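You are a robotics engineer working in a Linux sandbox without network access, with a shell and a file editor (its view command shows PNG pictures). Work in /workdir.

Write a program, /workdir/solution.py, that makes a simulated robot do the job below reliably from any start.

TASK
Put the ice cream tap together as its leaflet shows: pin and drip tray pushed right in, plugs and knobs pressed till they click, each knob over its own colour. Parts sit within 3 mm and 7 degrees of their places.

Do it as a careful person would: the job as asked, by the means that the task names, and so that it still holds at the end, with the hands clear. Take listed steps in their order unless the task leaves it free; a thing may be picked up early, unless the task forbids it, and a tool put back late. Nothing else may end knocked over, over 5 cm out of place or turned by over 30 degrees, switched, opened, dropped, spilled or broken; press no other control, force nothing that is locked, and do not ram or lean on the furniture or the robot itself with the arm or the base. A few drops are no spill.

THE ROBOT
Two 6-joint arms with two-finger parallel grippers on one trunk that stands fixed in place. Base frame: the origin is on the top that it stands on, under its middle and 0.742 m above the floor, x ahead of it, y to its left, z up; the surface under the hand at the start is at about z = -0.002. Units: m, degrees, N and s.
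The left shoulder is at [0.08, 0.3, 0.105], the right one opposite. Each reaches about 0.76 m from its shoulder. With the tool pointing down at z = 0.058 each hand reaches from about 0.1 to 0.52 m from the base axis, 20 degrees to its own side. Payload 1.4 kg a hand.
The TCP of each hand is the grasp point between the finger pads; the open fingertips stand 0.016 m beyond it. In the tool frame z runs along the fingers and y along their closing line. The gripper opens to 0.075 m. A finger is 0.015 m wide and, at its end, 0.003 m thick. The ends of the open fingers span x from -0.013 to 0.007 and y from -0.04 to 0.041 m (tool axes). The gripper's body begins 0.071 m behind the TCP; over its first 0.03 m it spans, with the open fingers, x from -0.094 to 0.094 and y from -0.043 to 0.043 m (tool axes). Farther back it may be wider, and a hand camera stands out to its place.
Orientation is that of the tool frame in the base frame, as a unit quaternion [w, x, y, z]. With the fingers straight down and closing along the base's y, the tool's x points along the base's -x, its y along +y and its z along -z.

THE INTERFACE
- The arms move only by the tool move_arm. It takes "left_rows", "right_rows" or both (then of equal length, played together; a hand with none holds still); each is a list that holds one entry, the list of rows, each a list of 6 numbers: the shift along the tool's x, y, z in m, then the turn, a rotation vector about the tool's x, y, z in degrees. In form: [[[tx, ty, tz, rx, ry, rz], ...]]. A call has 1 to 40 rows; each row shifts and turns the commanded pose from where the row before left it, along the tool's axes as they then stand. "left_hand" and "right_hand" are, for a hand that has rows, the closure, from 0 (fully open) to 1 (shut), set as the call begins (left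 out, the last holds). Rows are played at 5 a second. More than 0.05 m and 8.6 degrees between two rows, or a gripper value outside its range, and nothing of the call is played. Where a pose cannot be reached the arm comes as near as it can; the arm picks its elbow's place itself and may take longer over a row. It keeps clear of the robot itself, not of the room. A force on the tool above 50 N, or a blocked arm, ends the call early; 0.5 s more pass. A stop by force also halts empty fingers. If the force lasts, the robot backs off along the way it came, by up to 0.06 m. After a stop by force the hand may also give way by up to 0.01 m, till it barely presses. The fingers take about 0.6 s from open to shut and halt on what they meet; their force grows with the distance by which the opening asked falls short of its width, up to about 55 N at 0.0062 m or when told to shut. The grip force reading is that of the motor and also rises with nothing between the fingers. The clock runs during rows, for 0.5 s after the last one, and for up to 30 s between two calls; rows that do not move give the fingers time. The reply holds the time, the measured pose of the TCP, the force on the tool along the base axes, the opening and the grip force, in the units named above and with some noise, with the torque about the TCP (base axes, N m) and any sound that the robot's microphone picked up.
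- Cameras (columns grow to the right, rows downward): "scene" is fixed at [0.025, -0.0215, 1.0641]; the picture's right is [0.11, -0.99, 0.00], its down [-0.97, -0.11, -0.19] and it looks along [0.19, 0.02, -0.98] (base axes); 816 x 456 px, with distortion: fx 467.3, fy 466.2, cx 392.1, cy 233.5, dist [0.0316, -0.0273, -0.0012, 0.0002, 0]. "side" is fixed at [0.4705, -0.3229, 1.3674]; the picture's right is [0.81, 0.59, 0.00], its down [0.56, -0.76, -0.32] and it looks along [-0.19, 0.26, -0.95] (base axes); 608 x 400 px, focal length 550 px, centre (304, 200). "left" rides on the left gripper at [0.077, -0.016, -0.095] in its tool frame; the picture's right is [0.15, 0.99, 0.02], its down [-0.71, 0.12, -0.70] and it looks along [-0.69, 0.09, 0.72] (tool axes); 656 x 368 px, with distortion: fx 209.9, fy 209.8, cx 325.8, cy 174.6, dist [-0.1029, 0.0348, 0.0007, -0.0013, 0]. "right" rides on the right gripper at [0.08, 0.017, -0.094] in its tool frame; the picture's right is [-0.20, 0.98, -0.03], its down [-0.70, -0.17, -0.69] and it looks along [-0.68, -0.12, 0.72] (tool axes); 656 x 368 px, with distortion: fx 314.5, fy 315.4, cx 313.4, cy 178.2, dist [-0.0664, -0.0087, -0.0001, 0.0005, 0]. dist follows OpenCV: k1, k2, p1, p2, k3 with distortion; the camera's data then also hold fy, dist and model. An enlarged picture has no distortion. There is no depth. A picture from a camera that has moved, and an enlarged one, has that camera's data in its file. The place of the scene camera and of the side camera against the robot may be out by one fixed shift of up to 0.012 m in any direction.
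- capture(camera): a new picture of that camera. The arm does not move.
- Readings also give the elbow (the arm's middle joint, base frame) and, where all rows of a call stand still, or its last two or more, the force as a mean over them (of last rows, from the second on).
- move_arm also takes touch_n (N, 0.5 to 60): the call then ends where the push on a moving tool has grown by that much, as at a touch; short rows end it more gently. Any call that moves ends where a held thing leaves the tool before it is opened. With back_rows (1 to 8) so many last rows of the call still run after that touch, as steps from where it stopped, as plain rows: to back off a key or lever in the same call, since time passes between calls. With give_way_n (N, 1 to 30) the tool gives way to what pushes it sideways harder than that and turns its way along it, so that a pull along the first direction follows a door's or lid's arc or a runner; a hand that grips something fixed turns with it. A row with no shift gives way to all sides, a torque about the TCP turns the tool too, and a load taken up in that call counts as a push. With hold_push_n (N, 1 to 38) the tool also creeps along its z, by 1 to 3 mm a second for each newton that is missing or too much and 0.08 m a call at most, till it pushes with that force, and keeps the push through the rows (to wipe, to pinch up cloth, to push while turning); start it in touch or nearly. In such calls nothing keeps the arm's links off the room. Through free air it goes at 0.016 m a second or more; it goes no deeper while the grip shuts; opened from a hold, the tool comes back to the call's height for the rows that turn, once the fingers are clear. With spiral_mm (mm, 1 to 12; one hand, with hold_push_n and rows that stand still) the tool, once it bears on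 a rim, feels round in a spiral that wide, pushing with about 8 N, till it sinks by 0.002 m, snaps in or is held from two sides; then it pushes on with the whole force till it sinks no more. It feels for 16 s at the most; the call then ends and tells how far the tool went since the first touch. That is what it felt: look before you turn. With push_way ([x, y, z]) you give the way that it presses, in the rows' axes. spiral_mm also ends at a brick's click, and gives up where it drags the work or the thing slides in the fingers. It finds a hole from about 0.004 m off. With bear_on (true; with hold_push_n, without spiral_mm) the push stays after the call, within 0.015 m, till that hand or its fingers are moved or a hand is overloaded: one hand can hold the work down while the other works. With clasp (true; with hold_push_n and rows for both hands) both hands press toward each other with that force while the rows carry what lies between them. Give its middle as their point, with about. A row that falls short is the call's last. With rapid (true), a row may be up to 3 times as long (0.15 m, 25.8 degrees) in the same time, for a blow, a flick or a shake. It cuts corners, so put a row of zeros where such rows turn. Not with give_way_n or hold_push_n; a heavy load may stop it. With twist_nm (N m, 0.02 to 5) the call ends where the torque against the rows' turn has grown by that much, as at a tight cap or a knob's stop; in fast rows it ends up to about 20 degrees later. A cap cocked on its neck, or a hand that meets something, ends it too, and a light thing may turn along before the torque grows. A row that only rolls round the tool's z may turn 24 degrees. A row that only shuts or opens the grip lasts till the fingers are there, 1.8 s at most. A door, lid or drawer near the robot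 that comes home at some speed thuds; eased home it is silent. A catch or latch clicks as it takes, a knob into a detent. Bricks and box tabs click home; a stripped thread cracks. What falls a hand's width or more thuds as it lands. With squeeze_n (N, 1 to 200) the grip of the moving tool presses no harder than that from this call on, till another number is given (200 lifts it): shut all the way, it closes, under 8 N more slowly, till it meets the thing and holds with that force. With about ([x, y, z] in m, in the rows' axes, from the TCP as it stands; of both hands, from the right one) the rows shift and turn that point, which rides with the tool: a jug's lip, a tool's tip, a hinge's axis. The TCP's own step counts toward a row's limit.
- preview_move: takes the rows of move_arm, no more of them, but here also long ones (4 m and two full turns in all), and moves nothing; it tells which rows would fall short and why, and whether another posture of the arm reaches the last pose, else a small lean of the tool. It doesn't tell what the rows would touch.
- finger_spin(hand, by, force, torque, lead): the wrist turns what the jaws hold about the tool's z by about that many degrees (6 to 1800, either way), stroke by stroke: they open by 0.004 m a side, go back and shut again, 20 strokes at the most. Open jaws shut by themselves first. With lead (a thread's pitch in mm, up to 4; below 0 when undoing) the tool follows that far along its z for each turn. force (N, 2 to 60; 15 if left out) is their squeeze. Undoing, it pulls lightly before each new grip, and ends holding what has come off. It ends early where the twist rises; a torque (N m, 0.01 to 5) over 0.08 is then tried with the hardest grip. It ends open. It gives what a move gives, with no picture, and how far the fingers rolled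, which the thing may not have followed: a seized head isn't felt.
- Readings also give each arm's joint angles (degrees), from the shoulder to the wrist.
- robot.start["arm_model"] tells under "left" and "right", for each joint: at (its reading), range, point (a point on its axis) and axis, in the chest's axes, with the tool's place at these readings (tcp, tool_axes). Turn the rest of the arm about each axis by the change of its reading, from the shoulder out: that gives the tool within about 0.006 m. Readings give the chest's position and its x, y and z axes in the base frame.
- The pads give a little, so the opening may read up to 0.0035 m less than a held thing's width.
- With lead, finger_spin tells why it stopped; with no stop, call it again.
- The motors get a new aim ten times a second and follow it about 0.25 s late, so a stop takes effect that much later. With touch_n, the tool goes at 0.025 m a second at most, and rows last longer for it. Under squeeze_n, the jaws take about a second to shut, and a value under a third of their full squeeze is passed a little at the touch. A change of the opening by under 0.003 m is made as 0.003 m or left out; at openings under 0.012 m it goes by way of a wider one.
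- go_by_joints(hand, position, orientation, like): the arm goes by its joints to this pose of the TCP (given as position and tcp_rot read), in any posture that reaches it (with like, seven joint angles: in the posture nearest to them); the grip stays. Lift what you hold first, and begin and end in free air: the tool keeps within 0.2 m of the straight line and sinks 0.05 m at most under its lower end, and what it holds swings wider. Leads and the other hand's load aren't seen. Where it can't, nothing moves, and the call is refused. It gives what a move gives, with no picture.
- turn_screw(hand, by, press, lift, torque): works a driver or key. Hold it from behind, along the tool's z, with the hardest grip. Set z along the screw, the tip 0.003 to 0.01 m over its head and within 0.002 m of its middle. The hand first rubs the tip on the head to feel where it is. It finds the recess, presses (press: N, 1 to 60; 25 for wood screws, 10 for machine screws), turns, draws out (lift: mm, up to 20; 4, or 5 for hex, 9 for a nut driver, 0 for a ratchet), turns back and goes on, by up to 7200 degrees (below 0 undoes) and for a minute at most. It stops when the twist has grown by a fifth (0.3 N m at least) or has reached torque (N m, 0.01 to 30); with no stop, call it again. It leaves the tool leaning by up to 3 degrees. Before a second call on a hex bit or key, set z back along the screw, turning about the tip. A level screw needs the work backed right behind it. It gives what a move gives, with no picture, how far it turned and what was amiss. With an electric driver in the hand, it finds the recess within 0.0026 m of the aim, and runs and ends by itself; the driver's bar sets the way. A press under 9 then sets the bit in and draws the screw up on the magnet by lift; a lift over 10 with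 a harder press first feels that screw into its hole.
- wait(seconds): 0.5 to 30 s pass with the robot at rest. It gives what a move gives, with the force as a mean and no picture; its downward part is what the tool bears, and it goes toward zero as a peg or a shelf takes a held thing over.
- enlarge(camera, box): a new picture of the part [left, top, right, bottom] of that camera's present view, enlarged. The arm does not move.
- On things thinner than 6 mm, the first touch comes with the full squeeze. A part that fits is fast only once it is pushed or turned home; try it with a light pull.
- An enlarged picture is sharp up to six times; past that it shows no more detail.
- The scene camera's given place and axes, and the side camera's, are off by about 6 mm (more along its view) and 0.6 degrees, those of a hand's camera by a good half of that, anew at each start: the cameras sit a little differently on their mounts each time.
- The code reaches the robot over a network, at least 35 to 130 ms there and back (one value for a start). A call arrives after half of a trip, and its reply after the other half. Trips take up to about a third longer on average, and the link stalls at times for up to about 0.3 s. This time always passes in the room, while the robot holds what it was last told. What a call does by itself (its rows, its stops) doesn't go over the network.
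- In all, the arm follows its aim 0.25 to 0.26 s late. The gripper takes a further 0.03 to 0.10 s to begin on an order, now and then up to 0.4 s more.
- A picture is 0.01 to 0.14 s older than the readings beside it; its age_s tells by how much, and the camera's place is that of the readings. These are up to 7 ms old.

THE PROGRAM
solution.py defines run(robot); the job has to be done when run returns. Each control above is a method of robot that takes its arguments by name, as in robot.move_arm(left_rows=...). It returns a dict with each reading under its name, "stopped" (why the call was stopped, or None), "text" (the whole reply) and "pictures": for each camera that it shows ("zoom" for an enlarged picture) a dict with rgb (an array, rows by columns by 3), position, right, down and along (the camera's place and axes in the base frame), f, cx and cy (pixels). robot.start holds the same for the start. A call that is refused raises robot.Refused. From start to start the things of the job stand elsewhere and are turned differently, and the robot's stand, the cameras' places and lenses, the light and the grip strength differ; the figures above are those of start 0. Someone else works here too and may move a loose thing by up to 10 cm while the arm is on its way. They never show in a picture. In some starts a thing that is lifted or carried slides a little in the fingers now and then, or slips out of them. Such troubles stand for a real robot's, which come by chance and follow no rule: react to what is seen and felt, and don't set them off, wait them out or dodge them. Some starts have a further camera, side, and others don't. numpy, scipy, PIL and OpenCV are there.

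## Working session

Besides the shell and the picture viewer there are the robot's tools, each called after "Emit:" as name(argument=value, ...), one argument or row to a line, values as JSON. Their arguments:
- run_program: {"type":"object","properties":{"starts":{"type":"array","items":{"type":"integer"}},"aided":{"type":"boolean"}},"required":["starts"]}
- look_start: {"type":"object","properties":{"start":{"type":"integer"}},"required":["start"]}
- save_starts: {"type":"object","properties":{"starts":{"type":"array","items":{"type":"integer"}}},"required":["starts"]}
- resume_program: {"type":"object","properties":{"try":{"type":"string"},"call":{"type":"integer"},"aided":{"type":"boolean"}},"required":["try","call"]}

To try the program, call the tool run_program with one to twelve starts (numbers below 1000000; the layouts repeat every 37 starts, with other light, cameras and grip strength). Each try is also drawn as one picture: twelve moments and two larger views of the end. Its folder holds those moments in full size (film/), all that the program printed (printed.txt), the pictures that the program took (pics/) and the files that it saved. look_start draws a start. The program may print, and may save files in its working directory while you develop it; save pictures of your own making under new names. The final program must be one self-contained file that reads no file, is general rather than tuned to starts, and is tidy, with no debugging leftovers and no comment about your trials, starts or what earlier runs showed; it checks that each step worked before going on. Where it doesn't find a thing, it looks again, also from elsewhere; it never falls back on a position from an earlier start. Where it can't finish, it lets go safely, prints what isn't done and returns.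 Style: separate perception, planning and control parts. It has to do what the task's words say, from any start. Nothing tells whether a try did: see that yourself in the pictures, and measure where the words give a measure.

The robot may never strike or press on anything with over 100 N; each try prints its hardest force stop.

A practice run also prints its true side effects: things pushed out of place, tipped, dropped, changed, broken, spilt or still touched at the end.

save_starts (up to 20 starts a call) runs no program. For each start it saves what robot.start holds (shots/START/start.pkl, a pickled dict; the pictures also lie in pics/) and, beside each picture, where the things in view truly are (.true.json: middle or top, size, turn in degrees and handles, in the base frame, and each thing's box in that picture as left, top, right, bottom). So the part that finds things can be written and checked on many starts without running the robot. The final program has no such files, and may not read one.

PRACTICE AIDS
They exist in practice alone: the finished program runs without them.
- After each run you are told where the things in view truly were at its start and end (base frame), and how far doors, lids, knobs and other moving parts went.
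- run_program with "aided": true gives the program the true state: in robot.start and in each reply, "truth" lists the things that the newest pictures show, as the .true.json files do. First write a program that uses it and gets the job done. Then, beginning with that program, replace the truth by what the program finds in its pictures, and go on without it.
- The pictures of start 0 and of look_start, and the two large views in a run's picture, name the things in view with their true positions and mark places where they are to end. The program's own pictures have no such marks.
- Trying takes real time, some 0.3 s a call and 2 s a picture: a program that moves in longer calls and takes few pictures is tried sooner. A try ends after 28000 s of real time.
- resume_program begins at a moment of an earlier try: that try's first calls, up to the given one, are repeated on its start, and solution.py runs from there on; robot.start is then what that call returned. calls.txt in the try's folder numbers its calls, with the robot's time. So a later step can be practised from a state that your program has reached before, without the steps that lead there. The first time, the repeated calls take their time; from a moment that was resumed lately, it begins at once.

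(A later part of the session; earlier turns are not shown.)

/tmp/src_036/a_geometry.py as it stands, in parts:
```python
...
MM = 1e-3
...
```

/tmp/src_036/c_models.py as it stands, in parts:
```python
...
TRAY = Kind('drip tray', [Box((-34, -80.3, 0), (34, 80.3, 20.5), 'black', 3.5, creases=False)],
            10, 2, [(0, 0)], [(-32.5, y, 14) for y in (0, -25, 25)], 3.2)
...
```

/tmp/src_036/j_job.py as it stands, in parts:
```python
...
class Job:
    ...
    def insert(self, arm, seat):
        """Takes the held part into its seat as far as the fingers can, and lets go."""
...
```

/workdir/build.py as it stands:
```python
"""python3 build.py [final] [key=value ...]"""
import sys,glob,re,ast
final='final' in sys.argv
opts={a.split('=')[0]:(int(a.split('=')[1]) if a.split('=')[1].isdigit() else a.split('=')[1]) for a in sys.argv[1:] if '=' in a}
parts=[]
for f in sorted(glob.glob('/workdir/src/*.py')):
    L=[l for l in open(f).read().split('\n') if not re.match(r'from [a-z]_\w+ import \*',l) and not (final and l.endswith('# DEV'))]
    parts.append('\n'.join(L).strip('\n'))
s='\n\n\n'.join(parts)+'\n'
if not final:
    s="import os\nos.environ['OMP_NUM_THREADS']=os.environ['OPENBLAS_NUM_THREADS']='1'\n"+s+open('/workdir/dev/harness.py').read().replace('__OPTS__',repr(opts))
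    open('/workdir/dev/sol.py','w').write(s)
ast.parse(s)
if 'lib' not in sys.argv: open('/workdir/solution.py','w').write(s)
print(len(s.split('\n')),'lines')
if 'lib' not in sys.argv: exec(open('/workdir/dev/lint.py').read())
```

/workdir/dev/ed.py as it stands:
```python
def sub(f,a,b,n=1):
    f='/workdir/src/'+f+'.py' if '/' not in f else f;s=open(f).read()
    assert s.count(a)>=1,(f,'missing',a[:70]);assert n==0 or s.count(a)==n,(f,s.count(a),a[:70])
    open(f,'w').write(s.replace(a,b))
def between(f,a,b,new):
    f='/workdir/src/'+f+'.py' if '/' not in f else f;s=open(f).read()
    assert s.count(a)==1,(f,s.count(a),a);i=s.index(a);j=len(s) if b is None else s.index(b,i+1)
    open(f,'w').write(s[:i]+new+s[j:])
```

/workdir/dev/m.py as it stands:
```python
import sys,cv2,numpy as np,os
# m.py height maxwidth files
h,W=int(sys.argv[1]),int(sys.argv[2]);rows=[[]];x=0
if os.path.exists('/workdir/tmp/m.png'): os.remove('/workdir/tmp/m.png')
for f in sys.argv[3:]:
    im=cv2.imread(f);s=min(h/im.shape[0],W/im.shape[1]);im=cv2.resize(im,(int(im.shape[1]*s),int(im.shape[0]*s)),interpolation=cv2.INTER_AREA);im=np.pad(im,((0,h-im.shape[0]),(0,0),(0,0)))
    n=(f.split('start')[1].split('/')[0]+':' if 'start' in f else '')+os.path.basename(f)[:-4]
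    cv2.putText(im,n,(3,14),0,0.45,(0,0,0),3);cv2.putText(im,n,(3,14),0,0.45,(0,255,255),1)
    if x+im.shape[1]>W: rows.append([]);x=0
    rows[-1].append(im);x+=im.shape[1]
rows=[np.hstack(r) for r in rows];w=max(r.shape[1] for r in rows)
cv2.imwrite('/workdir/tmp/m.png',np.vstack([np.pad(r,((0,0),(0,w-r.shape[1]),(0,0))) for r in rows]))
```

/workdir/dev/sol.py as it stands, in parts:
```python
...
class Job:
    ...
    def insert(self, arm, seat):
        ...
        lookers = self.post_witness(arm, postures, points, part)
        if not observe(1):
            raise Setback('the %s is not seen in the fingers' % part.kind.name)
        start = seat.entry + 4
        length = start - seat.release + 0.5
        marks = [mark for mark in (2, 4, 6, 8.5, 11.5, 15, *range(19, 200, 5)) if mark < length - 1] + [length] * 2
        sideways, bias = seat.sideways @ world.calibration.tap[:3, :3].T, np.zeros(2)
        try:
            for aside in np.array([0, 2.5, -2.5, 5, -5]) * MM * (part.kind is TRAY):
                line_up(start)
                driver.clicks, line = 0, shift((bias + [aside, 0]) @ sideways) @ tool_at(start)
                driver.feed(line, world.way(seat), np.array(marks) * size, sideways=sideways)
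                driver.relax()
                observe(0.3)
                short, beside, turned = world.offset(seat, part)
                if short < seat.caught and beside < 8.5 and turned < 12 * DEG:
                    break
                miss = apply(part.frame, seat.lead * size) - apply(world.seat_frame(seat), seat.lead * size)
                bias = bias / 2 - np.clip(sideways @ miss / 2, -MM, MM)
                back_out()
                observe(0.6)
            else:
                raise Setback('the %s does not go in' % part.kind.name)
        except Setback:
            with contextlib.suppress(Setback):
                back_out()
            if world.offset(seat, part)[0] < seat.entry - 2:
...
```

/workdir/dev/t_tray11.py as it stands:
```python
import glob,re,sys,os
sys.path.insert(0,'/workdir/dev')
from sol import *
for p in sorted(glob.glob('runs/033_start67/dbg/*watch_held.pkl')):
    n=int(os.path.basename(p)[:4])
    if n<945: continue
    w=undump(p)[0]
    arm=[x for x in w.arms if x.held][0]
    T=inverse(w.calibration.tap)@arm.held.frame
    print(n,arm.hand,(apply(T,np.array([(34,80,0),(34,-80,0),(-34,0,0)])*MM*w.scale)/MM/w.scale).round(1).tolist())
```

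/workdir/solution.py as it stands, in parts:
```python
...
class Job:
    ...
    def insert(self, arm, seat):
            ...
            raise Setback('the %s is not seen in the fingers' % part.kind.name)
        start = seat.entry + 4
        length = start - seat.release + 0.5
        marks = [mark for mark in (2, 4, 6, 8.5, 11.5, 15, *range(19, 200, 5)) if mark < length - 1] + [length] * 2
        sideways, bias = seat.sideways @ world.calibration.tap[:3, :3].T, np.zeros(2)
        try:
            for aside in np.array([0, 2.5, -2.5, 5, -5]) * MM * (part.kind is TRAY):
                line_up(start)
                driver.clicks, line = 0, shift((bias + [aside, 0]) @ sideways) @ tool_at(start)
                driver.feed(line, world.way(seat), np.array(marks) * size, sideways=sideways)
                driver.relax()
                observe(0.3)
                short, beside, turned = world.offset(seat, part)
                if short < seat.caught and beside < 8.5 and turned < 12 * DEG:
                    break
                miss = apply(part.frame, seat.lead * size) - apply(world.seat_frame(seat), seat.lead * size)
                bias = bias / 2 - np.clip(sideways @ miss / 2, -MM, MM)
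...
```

View /workdir/tmp/m.png

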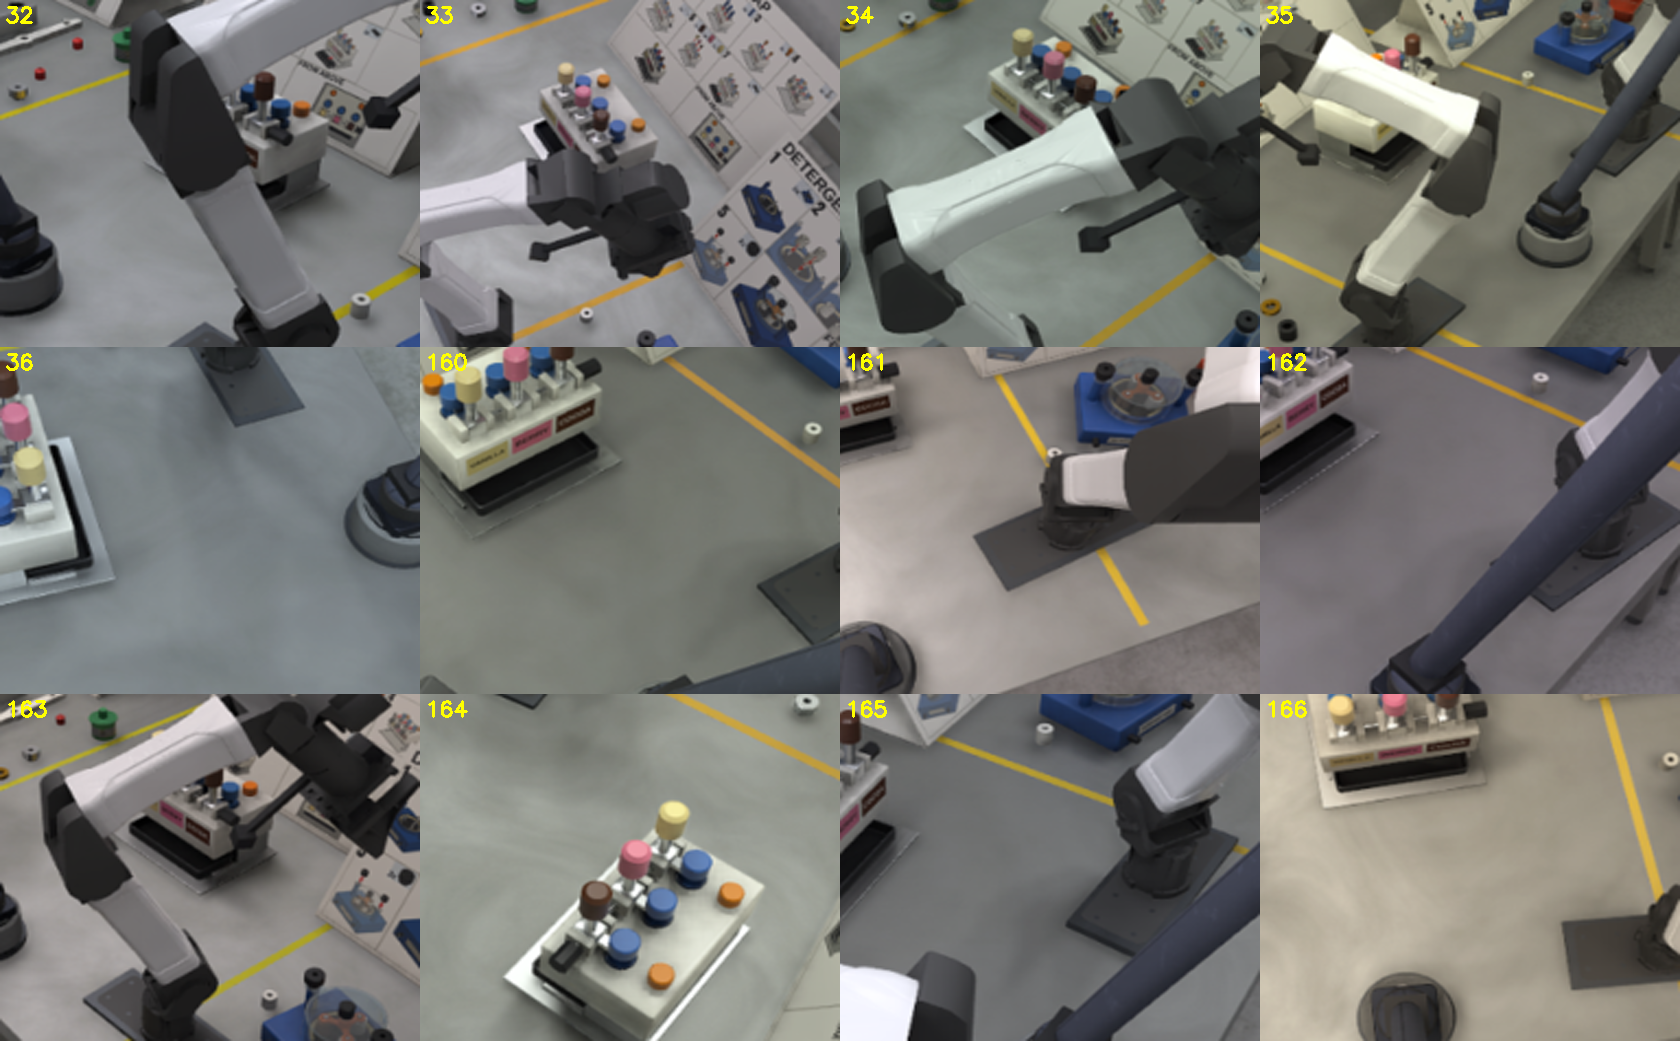

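```bash
cd /workdir && cat > dev/knobv.py <<'E'
"""latest hand picture that shows much of all three knob colours"""
import sys,glob,cv2,numpy as np,os
run=sys.argv[1]; out=[]
for s in sys.argv[2:]:
    fs=sorted(glob.glob('runs/%s_start%s/pics/*_zoom.png'%(run,s)),key=lambda f:int(os.path.basename(f).split('_')[0]))[-26:]
    out+=fs[::2]
print(' '.join(out))
E
python3 dev/m.py 150 1900 $(python3 dev/knobv.py 036 32 163) && cp tmp/m.png tmp/m1.png && python3 dev/m.py 400 1950 runs/036_start{161,162,165}/film/11_*.png
```

```text
(no output)
```

View /workdir/tmp/m1.png

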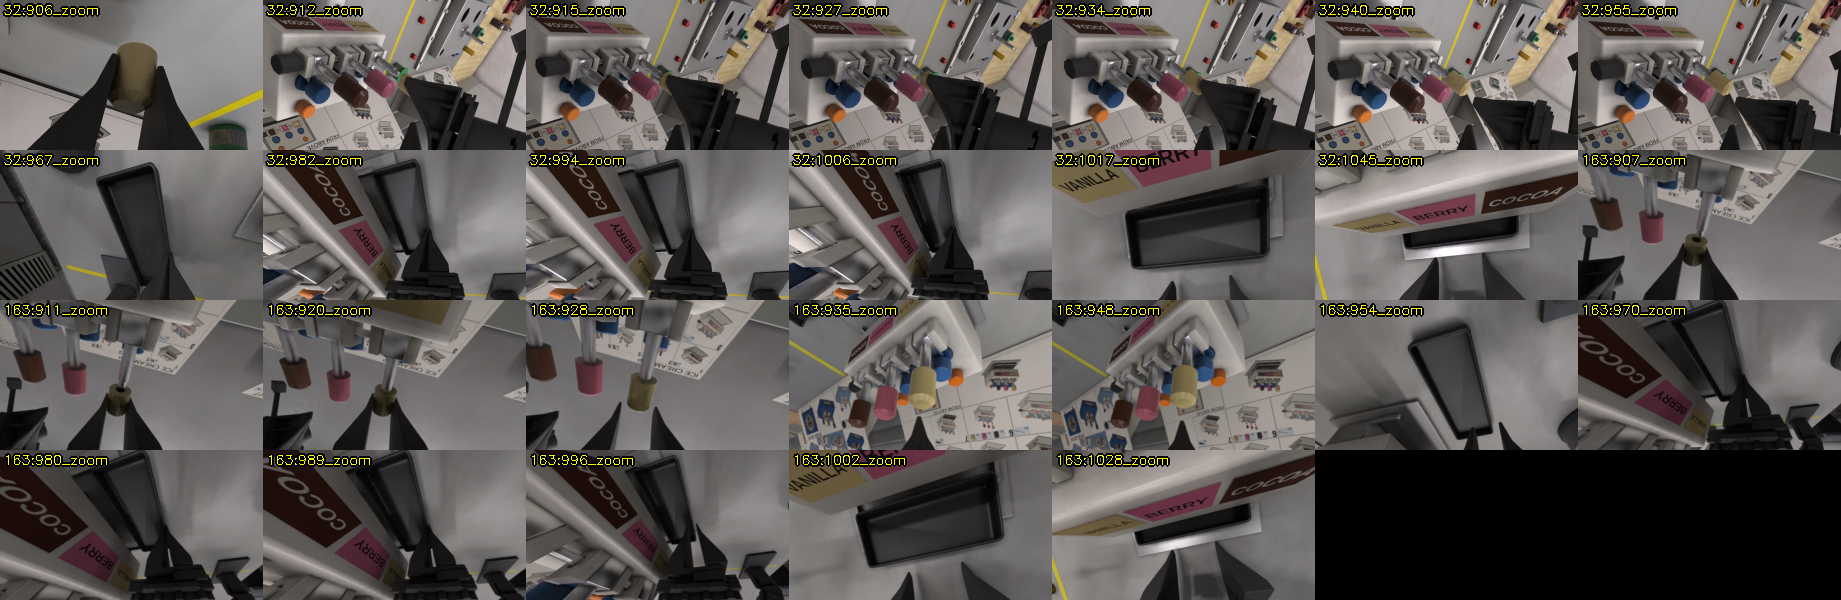

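View /workdir/tmp/m.png

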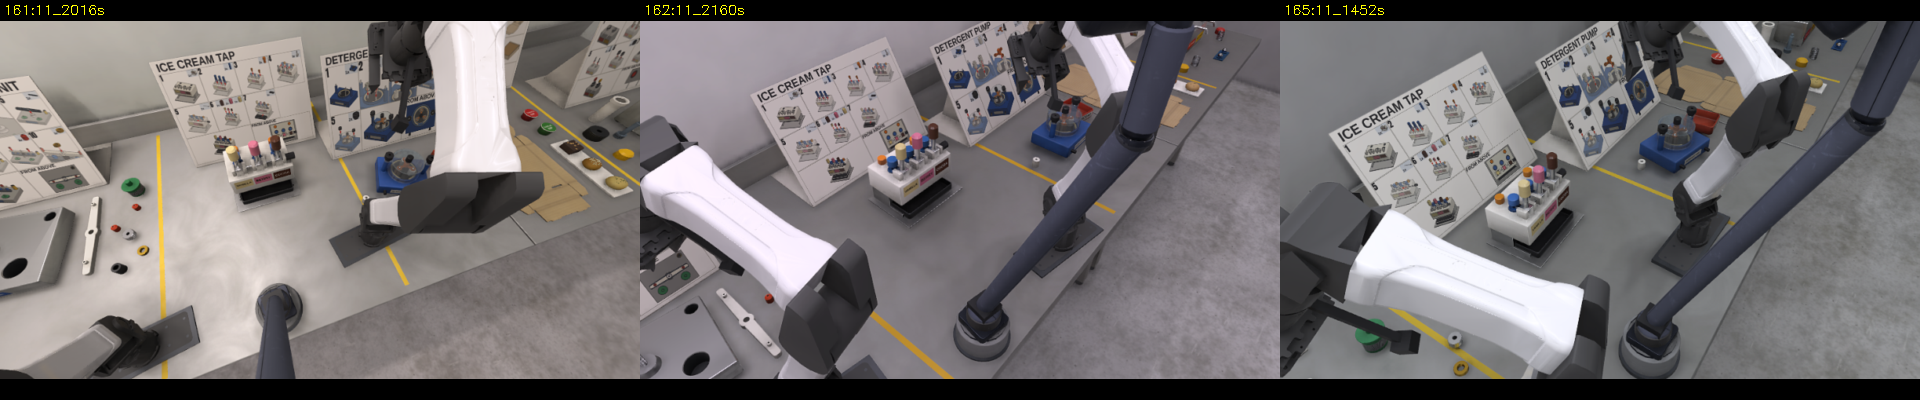

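```bash
cd /workdir && cat > dev/lastp.py <<'E'
import sys,glob,os
d,a,b,st=sys.argv[1],int(sys.argv[2]),int(sys.argv[3]),int(sys.argv[4])
fs=sorted(glob.glob('runs/%s/pics/*_zoom.png'%d),key=lambda f:int(os.path.basename(f).split('_')[0]))
print(' '.join([f for f in fs if a<=int(os.path.basename(f).split('_')[0])<=b][::st]))
E
for s in 35 160 162 164; do echo $s; grep -v "move_arm$\|enlarge$" runs/036_start$s/calls.txt | head; done
python3 dev/m.py 170 1900 $(python3 dev/lastp.py 036_start161 930 1290 1 | tr ' ' '\n' | head -72)
```

```text
35
366 650.0 s go_by_joints
160
552 1081.2 s go_by_joints
554 1087.4 s go_by_joints
1186 2136.7 s go_by_joints
162
665 1290.8 s go_by_joints
895 1596.8 s go_by_joints
164
479 833.0 s go_by_joints
577 1072.8 s go_by_joints
```

View /workdir/tmp/m.png

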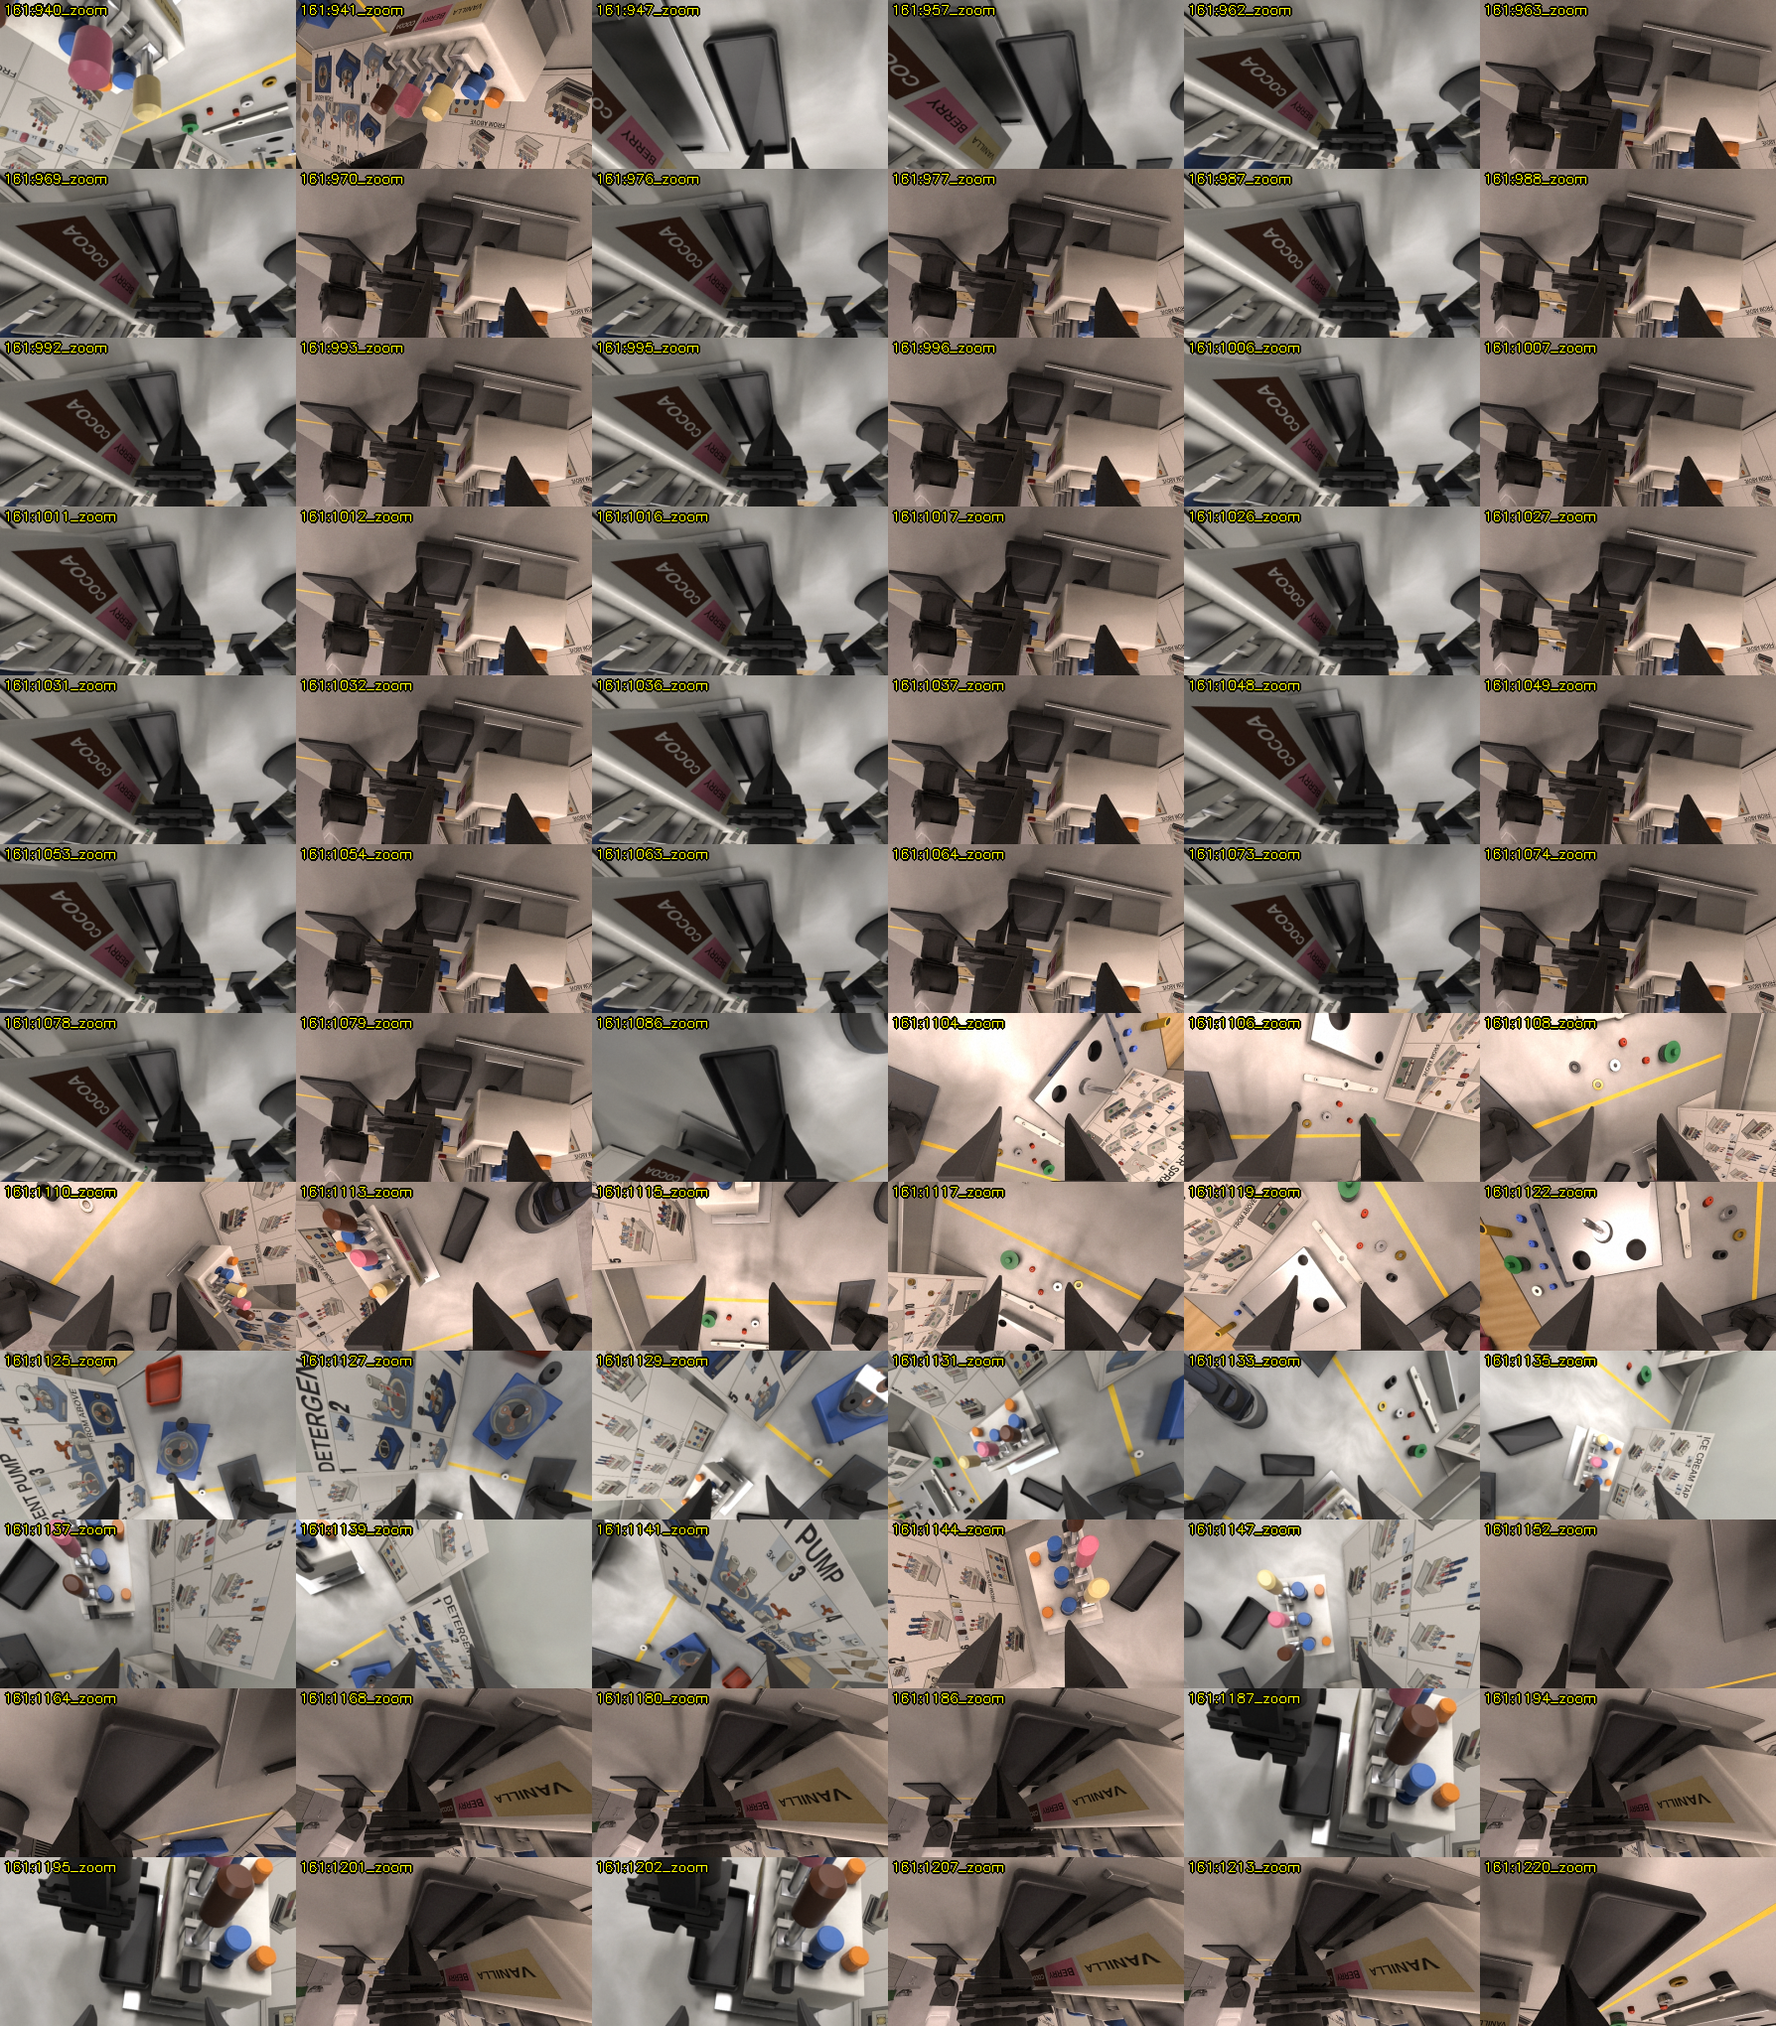

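```bash
cd /workdir && python3 dev/m.py 500 1900 runs/036_start161/pics/{987,988,1006,1007,1026,1027}_zoom.png
```

```text
(no output)
```

View /workdir/tmp/m.png

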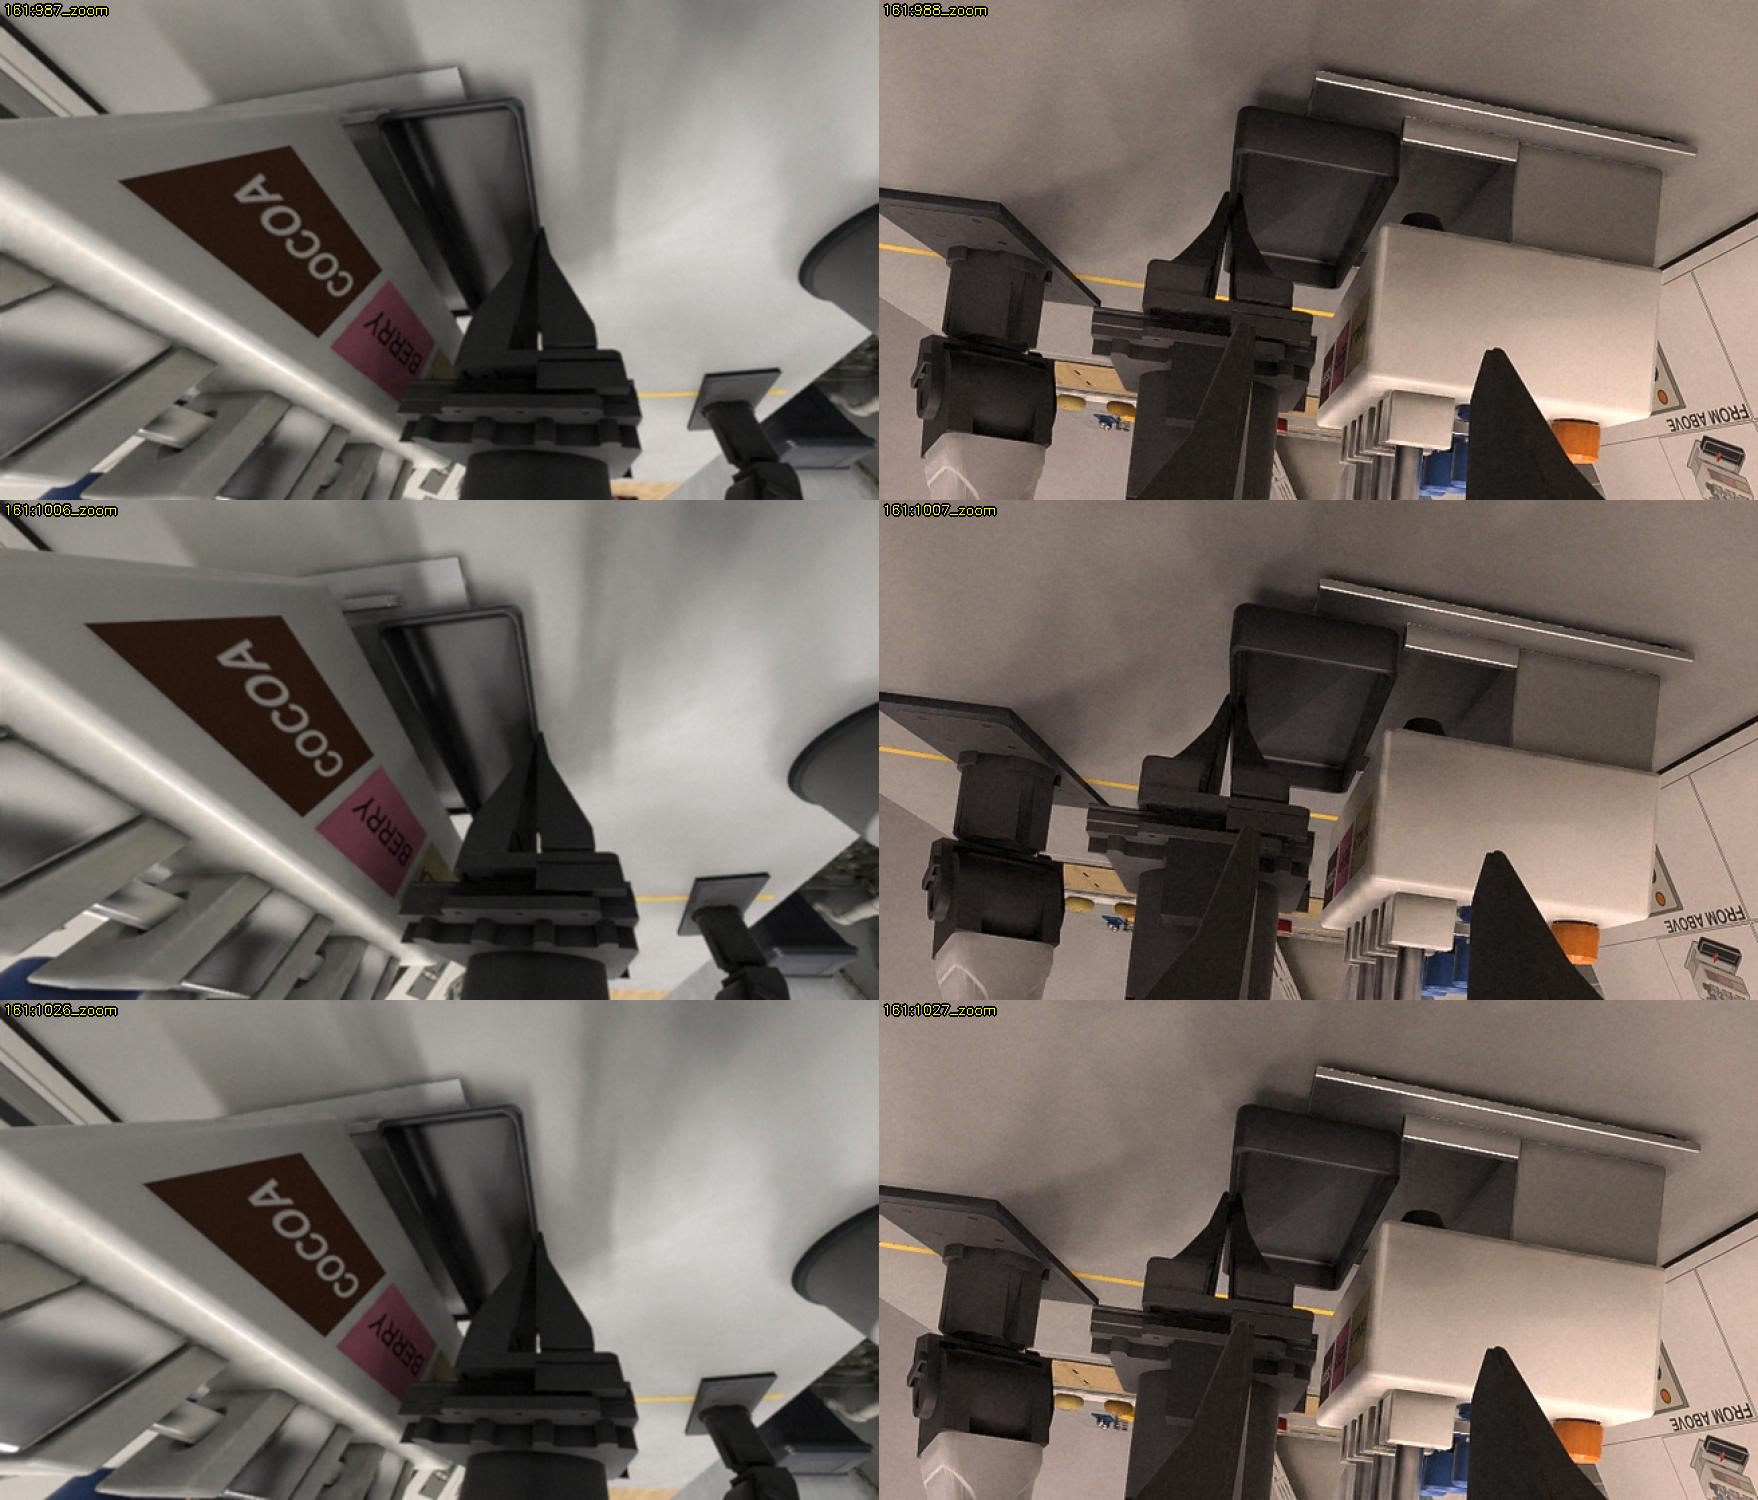

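```bash
cd /workdir && python3 - <<'E'
import sys; sys.path.insert(0,'dev')
from ed import *
sub('j_job',"""        try:
            for aside in np.array([0, 2.5, -2.5, 5, -5]) * MM * (part.kind is TRAY):
""","""        asides, correction = ([0, 0, 0, 2.5, -2.5, 5, -5], 1.7 * MM) if part.kind is TRAY else ([0] * 5, MM)
        try:
            for aside in np.array(asides) * MM:
""")
sub('j_job',"np.clip(sideways @ miss / 2, -MM, MM)","np.clip(sideways @ miss / 2, -correction, correction)")
E
ls runs/033_start67/dbg/*_ck.pkl | tail -4
```

```text
runs/033_start67/dbg/0907_ck.pkl
runs/033_start67/dbg/0929_ck.pkl
runs/033_start67/dbg/1125_ck.pkl
runs/033_start67/dbg/1161_ck.pkl
```

```bash
cd /workdir && python3 build.py resume=33:67:929 tmax=4000
```

```text
3102 lines
```

Emit:
resume_program(
  try="033_start67",
  call=929,
)

```text
start 67: the program ran to its end; ended at 1632 s after 82 calls; force stops 0; side effects: none; picture: runs/037_start67/film.png
truly, at the start (base frame, m): draw valve middle [0.207, 0.041, 0.038], turned -108.0 degrees; draw lever middle [0.103, -0.015, 0.027], turned -132.0 degrees; draw valve middle [0.233, -0.027, 0.038], turned -180.0 degrees; draw lever middle [0.385, -0.198, 0.027], turned 93.0 degrees; draw valve middle [0.13, 0.103, 0.038], turned 66.0 degrees; draw lever middle [0.441, -0.247, 0.027], turned -171.0 degrees; pivot pin middle [0.324, -0.271, 0.001], turned -176.0 degrees; drip tray middle [0.173, -0.113, 0.005], turned 177.0 degrees; lever knob middle [0.515, 0.191, 0.007], turned 98.0 degrees; lever knob middle [0.307, 0.201, 0.007], turned -114.0 degrees; lever knob middle [0.416, 0.079, 0.007], turned -83.0 degrees; bleed plug middle [0.344, 0.124, 0.005], turned -72.0 degrees; bleed plug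 middle [0.275, 0.145, 0.014], turned 55.0 degrees; sump filter middle [0.438, 0.333, 0.022], turned 73.0 degrees; spindle nut middle [0.329, 0.322, 0.004], turned 68.0 degrees; rinse jet middle [0.388, 0.371, 0.004], turned 118.0 degrees
truly, at the end (base frame, m): draw valve middle [0.364, -0.115, 0.101], turned 159.0 degrees; draw lever middle [0.339, -0.113, 0.142], turned -94.0 degrees; draw valve middle [0.368, -0.059, 0.101], turned 109.0 degrees; draw lever middle [0.346, -0.002, 0.142], turned -94.0 degrees; draw valve middle [0.372, -0.004, 0.101], turned 109.0 degrees; draw lever middle [0.342, -0.058, 0.142], turned -94.0 degrees; pivot pin middle [0.334, -0.072, 0.119], turned -94.0 degrees; drip tray middle [0.326, -0.056, 0.013], turned -94.0 degrees; lever knob middle [0.339, -0.002, 0.184], turned 151.0 degrees; lever knob middle [0.335, -0.057, 0.184], turned 160.0 degrees; lever knob middle [0.331, -0.112, 0.184], turned 150.0 degrees; bleed plug middle [0.412, -0.007, 0.107], turned 64.0 degrees; bleed plug middle [0.405, -0.117, 0.107], turned 1.0 degrees; thumb nut middle [0.223, -0.445, 0.094], turned -142.0 degrees; pump cover middle [0.178, -0.481, 0.069], turned -142.0 degrees; roller retainer middle [0.181, -0.485, 0.069], turned -142.0 degrees
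The tap is put together.
```

```bash
cd /workdir && grep -v "nudge\|  tap " runs/037_start67/dbg/log.txt | cut -c1-120 | sed -n 8,45p; python3 build.py tmax=4000
```

```text
[937 1522s]   feed 34.0 reached 34.0 push -0.2 behind -1.1  [ 0.1 -0.4 -0.   0.1  0.2 -0. ]
[938 1523s]   feed 40.0 reached 40.0 push -1.9 behind 0.1  [ 0.3 -0.1 -0.  -0.2 -0.2  0.2]
[939 1525s] picked drip tray miss 0.2 width 2.4
[942 1528s] held 0.84 68 [-0.3 -0.  -0.   0.   0.2 -0. ] [149. 153.]
[945 1537s] travel right [5, 9, 2] [ 61.  16.  17.  54.   2. -24.] lack [-0.   0.3 -0.3  0.4 -0.2  0.1]
[947 1544s] travel left [2, 2, 0] [-12. -45.  44.  58. -38.  75.] lack [0.3 0.5 0.8 0.2 0.1 1. ]
[949 1544s] held 0.51 146 [ 0.5 -0.6  0.2  0.1 -0.5  0. ] [112.  99.   8. -49. -39. -50. -23.]
[949 1544s] offset [64.707  7.925  0.845]
[951 1549s] settled 1.0
[952 1550s] settled 0.6
[956 1554s] settled 0.5
[958 1554s] held 0.58 149 [-0.9  0.6  0.6  0.1  0.1 -0.1] [106. 158.  22. -47. -49. -34. -89.]
[958 1554s] offset [55.15   2.087  0.36 ]
[959 1558s]   feed 2.0 reached 0.9 push -0.6 behind 0.1  [-0.7 -0.   0.5 -0.1  0.   0.1]
[960 1559s]   feed 4.0 reached 3.1 push -0.3 behind 0.4  [ 0.9 -0.   0.4 -0.1  0.1  0.1]
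[961 1560s]   feed 6.0 reached 5.2 push 1.1 behind 1.6  [ 0.9 -0.   0.3 -0.1 -0.  -0.3]
[962 1561s]   feed 8.6 reached 8.7 push 1.0 behind 1.1  [-1.4  0.  -0.4  0.  -0.1  0.1]
[963 1562s]   feed 12.6 reached 13.0 push 1.3 behind 0.9  [-0.3  0.  -0.2  0.  -0.2  0.2]
[964 1563s]   feed 12.6 reached 12.4 push 1.9 behind 0.4  [-0.1  0.  -0.2 -0.1  0.  -0.2]
[967 1564s] held 0.52 151 [-0.3 -0.2 -0.1  0.4  1.5  0.4] [ 15. 122.  38.   2.   6.  12.  -6.]
[967 1564s] offset [41.714  2.606  1.351]
[974 1573s] seated 0.41 202 [38.624  2.456  1.648]
[974 1573s] CHECKPOINT real 87 cpu 13 pics 10
[977 1583s] travel right [9, 5, 2] [ 83.   6.  42.  37. -28. -93.] lack [ 0.2  0.2  0.1 -0.2 -0.3  0.1]
[978 1584s] travel left [0, 1, 0] [-12. -47.  44.  60. -38.  76.] lack [ 0.5  0.2  0.6  0.4 -0.1  1.1]
[980 1584s] seated 0.41 238 [40.101  1.737  0.936]
[984 1590s]   feed 3.0 reached 2.8 push 0.9 behind 0.1  [ 0.2  0.4 -0.4 -0.1 -0.1 -0. ]
[985 1591s]   feed 6.0 reached 6.0 push 1.0 behind 0.1  [ 0.2 -0.3 -0.4  0.1 -0.   0. ]
[986 1592s]   feed 9.0 reached 9.3 push 1.0 behind 0.0  [ 0.2 -0.4 -0.3  0.   0.   0. ]
[987 1593s]   feed 12.0 reached 11.3 push 0.5 behind 0.3  [-0.1  0.2  0.2  0.   0.1  0.1]
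[988 1594s]   feed 15.0 reached 15.3 push 0.2 behind 0.5  [-0.6 -0.4  1.1 -0.4  0.1 -0.2]
[989 1595s]   feed 18.0 reached 17.9 push 0.5 behind 0.7  [-0.3 -0.6  0.6 -0.2  0.  -0.1]
[990 1596s]   feed 21.0 reached 21.4 push -0.0 behind 0.3  [ 0.5 -1.  -0.9  0.1  0.   0.2]
[991 1597s]   feed 24.0 reached 23.9 push 0.7 behind 0.4  [ 0.3 -0.1 -0.5  0.4 -0.   0. ]
[992 1598s]   feed 27.0 reached 26.1 push 1.5 behind 0.9  [ 0.4 -0.7 -0.7  0.5 -0.1  0.1]
[993 1599s]   feed 30.0 reached 30.1 push 0.9 behind 0.8  [-0.2 -0.4  0.4 -0.1 -0.1  0.1]
[994 1600s]   feed 33.0 reached 32.6 push 1.0 behind 1.4  [-0.1  0.5  0.2 -0.3 -0.1 -0.1]
[995 1602s]   feed 36.0 reached 37.1 push 1.0 behind 0.6  [ 0.4 -0.3 -0.7  0.1  0.2 -0. ]
3102 lines
```

```bash
cd /workdir && python3 build.py resume=33:67:929 tmax=4000 && sed -i 's/shift((bias + \[aside, 0\]) @ sideways)/shift((bias + [aside - 3.5 * MM, 0]) @ sideways)/' solution.py && grep -n "aside - 3.5" solution.py
```

```text
3102 lines
2761:                driver.clicks, line = 0, shift((bias + [aside - 3.5 * MM, 0]) @ sideways) @ tool_at(start)
```

Emit:
resume_program(
  try="033_start67",
  call=929,
)

```text
start 67: the program ran to its end; ended at 1693 s after 123 calls; force stops 0; side effects: none; picture: runs/038_start67/film.png
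truly, at the start (base frame, m): draw valve middle [0.207, 0.041, 0.038], turned -108.0 degrees; draw lever middle [0.103, -0.015, 0.027], turned -132.0 degrees; draw valve middle [0.233, -0.027, 0.038], turned -180.0 degrees; draw lever middle [0.385, -0.198, 0.027], turned 93.0 degrees; draw valve middle [0.13, 0.103, 0.038], turned 66.0 degrees; draw lever middle [0.441, -0.247, 0.027], turned -171.0 degrees; pivot pin middle [0.324, -0.271, 0.001], turned -176.0 degrees; drip tray middle [0.173, -0.113, 0.005], turned 177.0 degrees; lever knob middle [0.515, 0.191, 0.007], turned 98.0 degrees; lever knob middle [0.307, 0.201, 0.007], turned -114.0 degrees; lever knob middle [0.416, 0.079, 0.007], turned -83.0 degrees; bleed plug middle [0.344, 0.124, 0.005], turned -72.0 degrees; bleed plug middle [0.275, 0.145, 0.014], turned 55.0 degrees; sump filter middle [0.438, 0.333, 0.022], turned 73.0 degrees; spindle nut middle [0.329, 0.322, 0.004], turned 68.0 degrees; rinse jet middle [0.388, 0.371, 0.004], turned 118.0 degrees
truly, at the end (base frame, m): draw valve middle [0.364, -0.115, 0.101], turned 159.0 degrees; draw lever middle [0.339, -0.113, 0.142], turned -94.0 degrees; draw valve middle [0.368, -0.059, 0.101], turned 109.0 degrees; draw lever middle [0.346, -0.002, 0.142], turned -94.0 degrees; draw valve middle [0.372, -0.004, 0.101], turned 109.0 degrees; draw lever middle [0.342, -0.058, 0.142], turned -94.0 degrees; pivot pin middle [0.334, -0.072, 0.119], turned -94.0 degrees; drip tray middle [0.326, -0.056, 0.013], turned -94.0 degrees; lever knob middle [0.339, -0.002, 0.184], turned 151.0 degrees; lever knob middle [0.335, -0.057, 0.184], turned 160.0 degrees; lever knob middle [0.331, -0.112, 0.184], turned 150.0 degrees; bleed plug middle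 [0.412, -0.006, 0.107], turned 64.0 degrees; bleed plug middle [0.405, -0.117, 0.107], turned 1.0 degrees; thumb nut middle [0.223, -0.445, 0.094], turned -142.0 degrees; pump cover middle [0.178, -0.481, 0.069], turned -142.0 degrees; roller retainer middle [0.181, -0.485, 0.069], turned -142.0 degrees
The tap is put together.
```

```bash
cd /workdir && grep "offset\|feed 12.6" runs/038_start67/dbg/log.txt | cut -c1-120; python3 build.py tmax=4000; grep -c "aside - 3.5" solution.py
```

```text
[949 1544s] offset [64.547  6.373  1.506]
[959 1555s] offset [54.889  1.402  0.604]
[964 1564s]   feed 12.6 reached 9.3 push 3.6 behind 3.5  [-0.2  0.   0.8 -0.7  0.1  0.3]
[966 1571s]   feed 12.6 reached 17.9 push -1.1 behind 0.8 STIR [-3.  -0.  -3.9  0.6 -0.9 -0.1]
[969 1572s] offset [36.828  8.731  1.278]
[975 1580s] offset [57.109  9.497  1.407]
[979 1585s] offset [54.932  2.523  0.792]
[984 1594s]   feed 12.6 reached 8.8 push 2.4 behind 2.8  [ 0.4 -0.   0.1 -0.7  0.2  0.4]
[986 1600s]   feed 12.6 reached 9.5 push 0.4 behind 4.3 STIR [ 2.9 -0.  -0.8 -0.8  0.2  0.7]
[989 1602s] offset [46.117  8.073  1.244]
[993 1608s] offset [56.722  9.022  1.309]
[997 1612s] offset [54.711  1.094  0.597]
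[1002 1620s]   feed 12.6 reached 12.7 push 0.5 behind -0.1  [ 0.1 -0.   0.6  0.1 -0.1  0. ]
[1003 1622s]   feed 12.6 reached 13.0 push 0.1 behind -0.6  [-0.9  0.  -0.3 -0.1  0.1 -0. ]
[1006 1623s] offset [41.574  2.487  0.222]
3102 lines
0
```

```bash
cd /workdir && python3 dev/m.py 480 1700 runs/038_start67/dbg/0969_held.jpg runs/038_start67/dbg/1006_held.jpg; sed -i 's/033_start67/038_start67/' dev/t_tray11.py; python3 dev/t_tray11.py; grep -A3 "feed 12.6 reached 9.3" runs/038_start67/dbg/log.txt | cut -c1-300
```

```text
949 right [[-74.0, 80.2, 16.9], [-74.5, -79.7, 15.8], [-142.3, 0.5, 16.4]]
959 right [[-63.5, 80.2, 10.1], [-63.5, -79.8, 9.9], [-131.5, 0.3, 10.1]]
969 right [[-45.5, 80.2, 15.6], [-45.3, -79.8, 13.0], [-113.4, 0.1, 13.7]]
975 right [[-66.3, 79.3, 17.7], [-66.4, -80.7, 16.4], [-134.3, -0.7, 15.7]]
979 right [[-63.0, 80.2, 9.6], [-63.7, -79.8, 9.9], [-131.3, 0.5, 9.5]]
989 right [[-54.2, 72.6, 9.3], [-56.1, -87.4, 10.0], [-123.2, -6.5, 10.9]]
993 right [[-65.4, 71.8, 9.3], [-67.9, -88.2, 10.5], [-134.6, -7.1, 10.9]]
997 right [[-63.8, 80.2, 9.5], [-63.9, -79.8, 9.7], [-131.9, 0.2, 9.7]]
1006 right [[-49.9, 79.5, 10.3], [-50.1, -80.5, 10.5], [-118.0, -0.4, 10.4]]
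[964 1564s]   feed 12.6 reached 9.3 push 3.6 behind 3.5  [-0.2  0.   0.8 -0.7  0.1  0.3]
[965 1565s]   nudge [58.1, 18.69, 14.47, 54.98, 1.11, -26.8] [-0.14, -0.17, 0.03, -0.26, -0.61, -0.4] [-0.13, -0.09, -0.08, 0.02, -0.01, 0.0] [-0.61, 0.45, -0.7, -0.63, -1.1, -0.7] [-0.62, -0.75, -0.58, -0.91, -1.7, -1.1] [-0.34, -0.84, -0.43, -0.56, -0.66, -0.18] [0.17, 0.46, 0.56, 0.21, 0.11, 0.23
[966 1571s]   feed 12.6 reached 17.9 push -1.1 behind 0.8 STIR [-3.  -0.  -3.9  0.6 -0.9 -0.1]
[969 1572s]   tap right 0.67 225 [-0.4 -0.3  0.6 -0.  -0.2  0. ]
```

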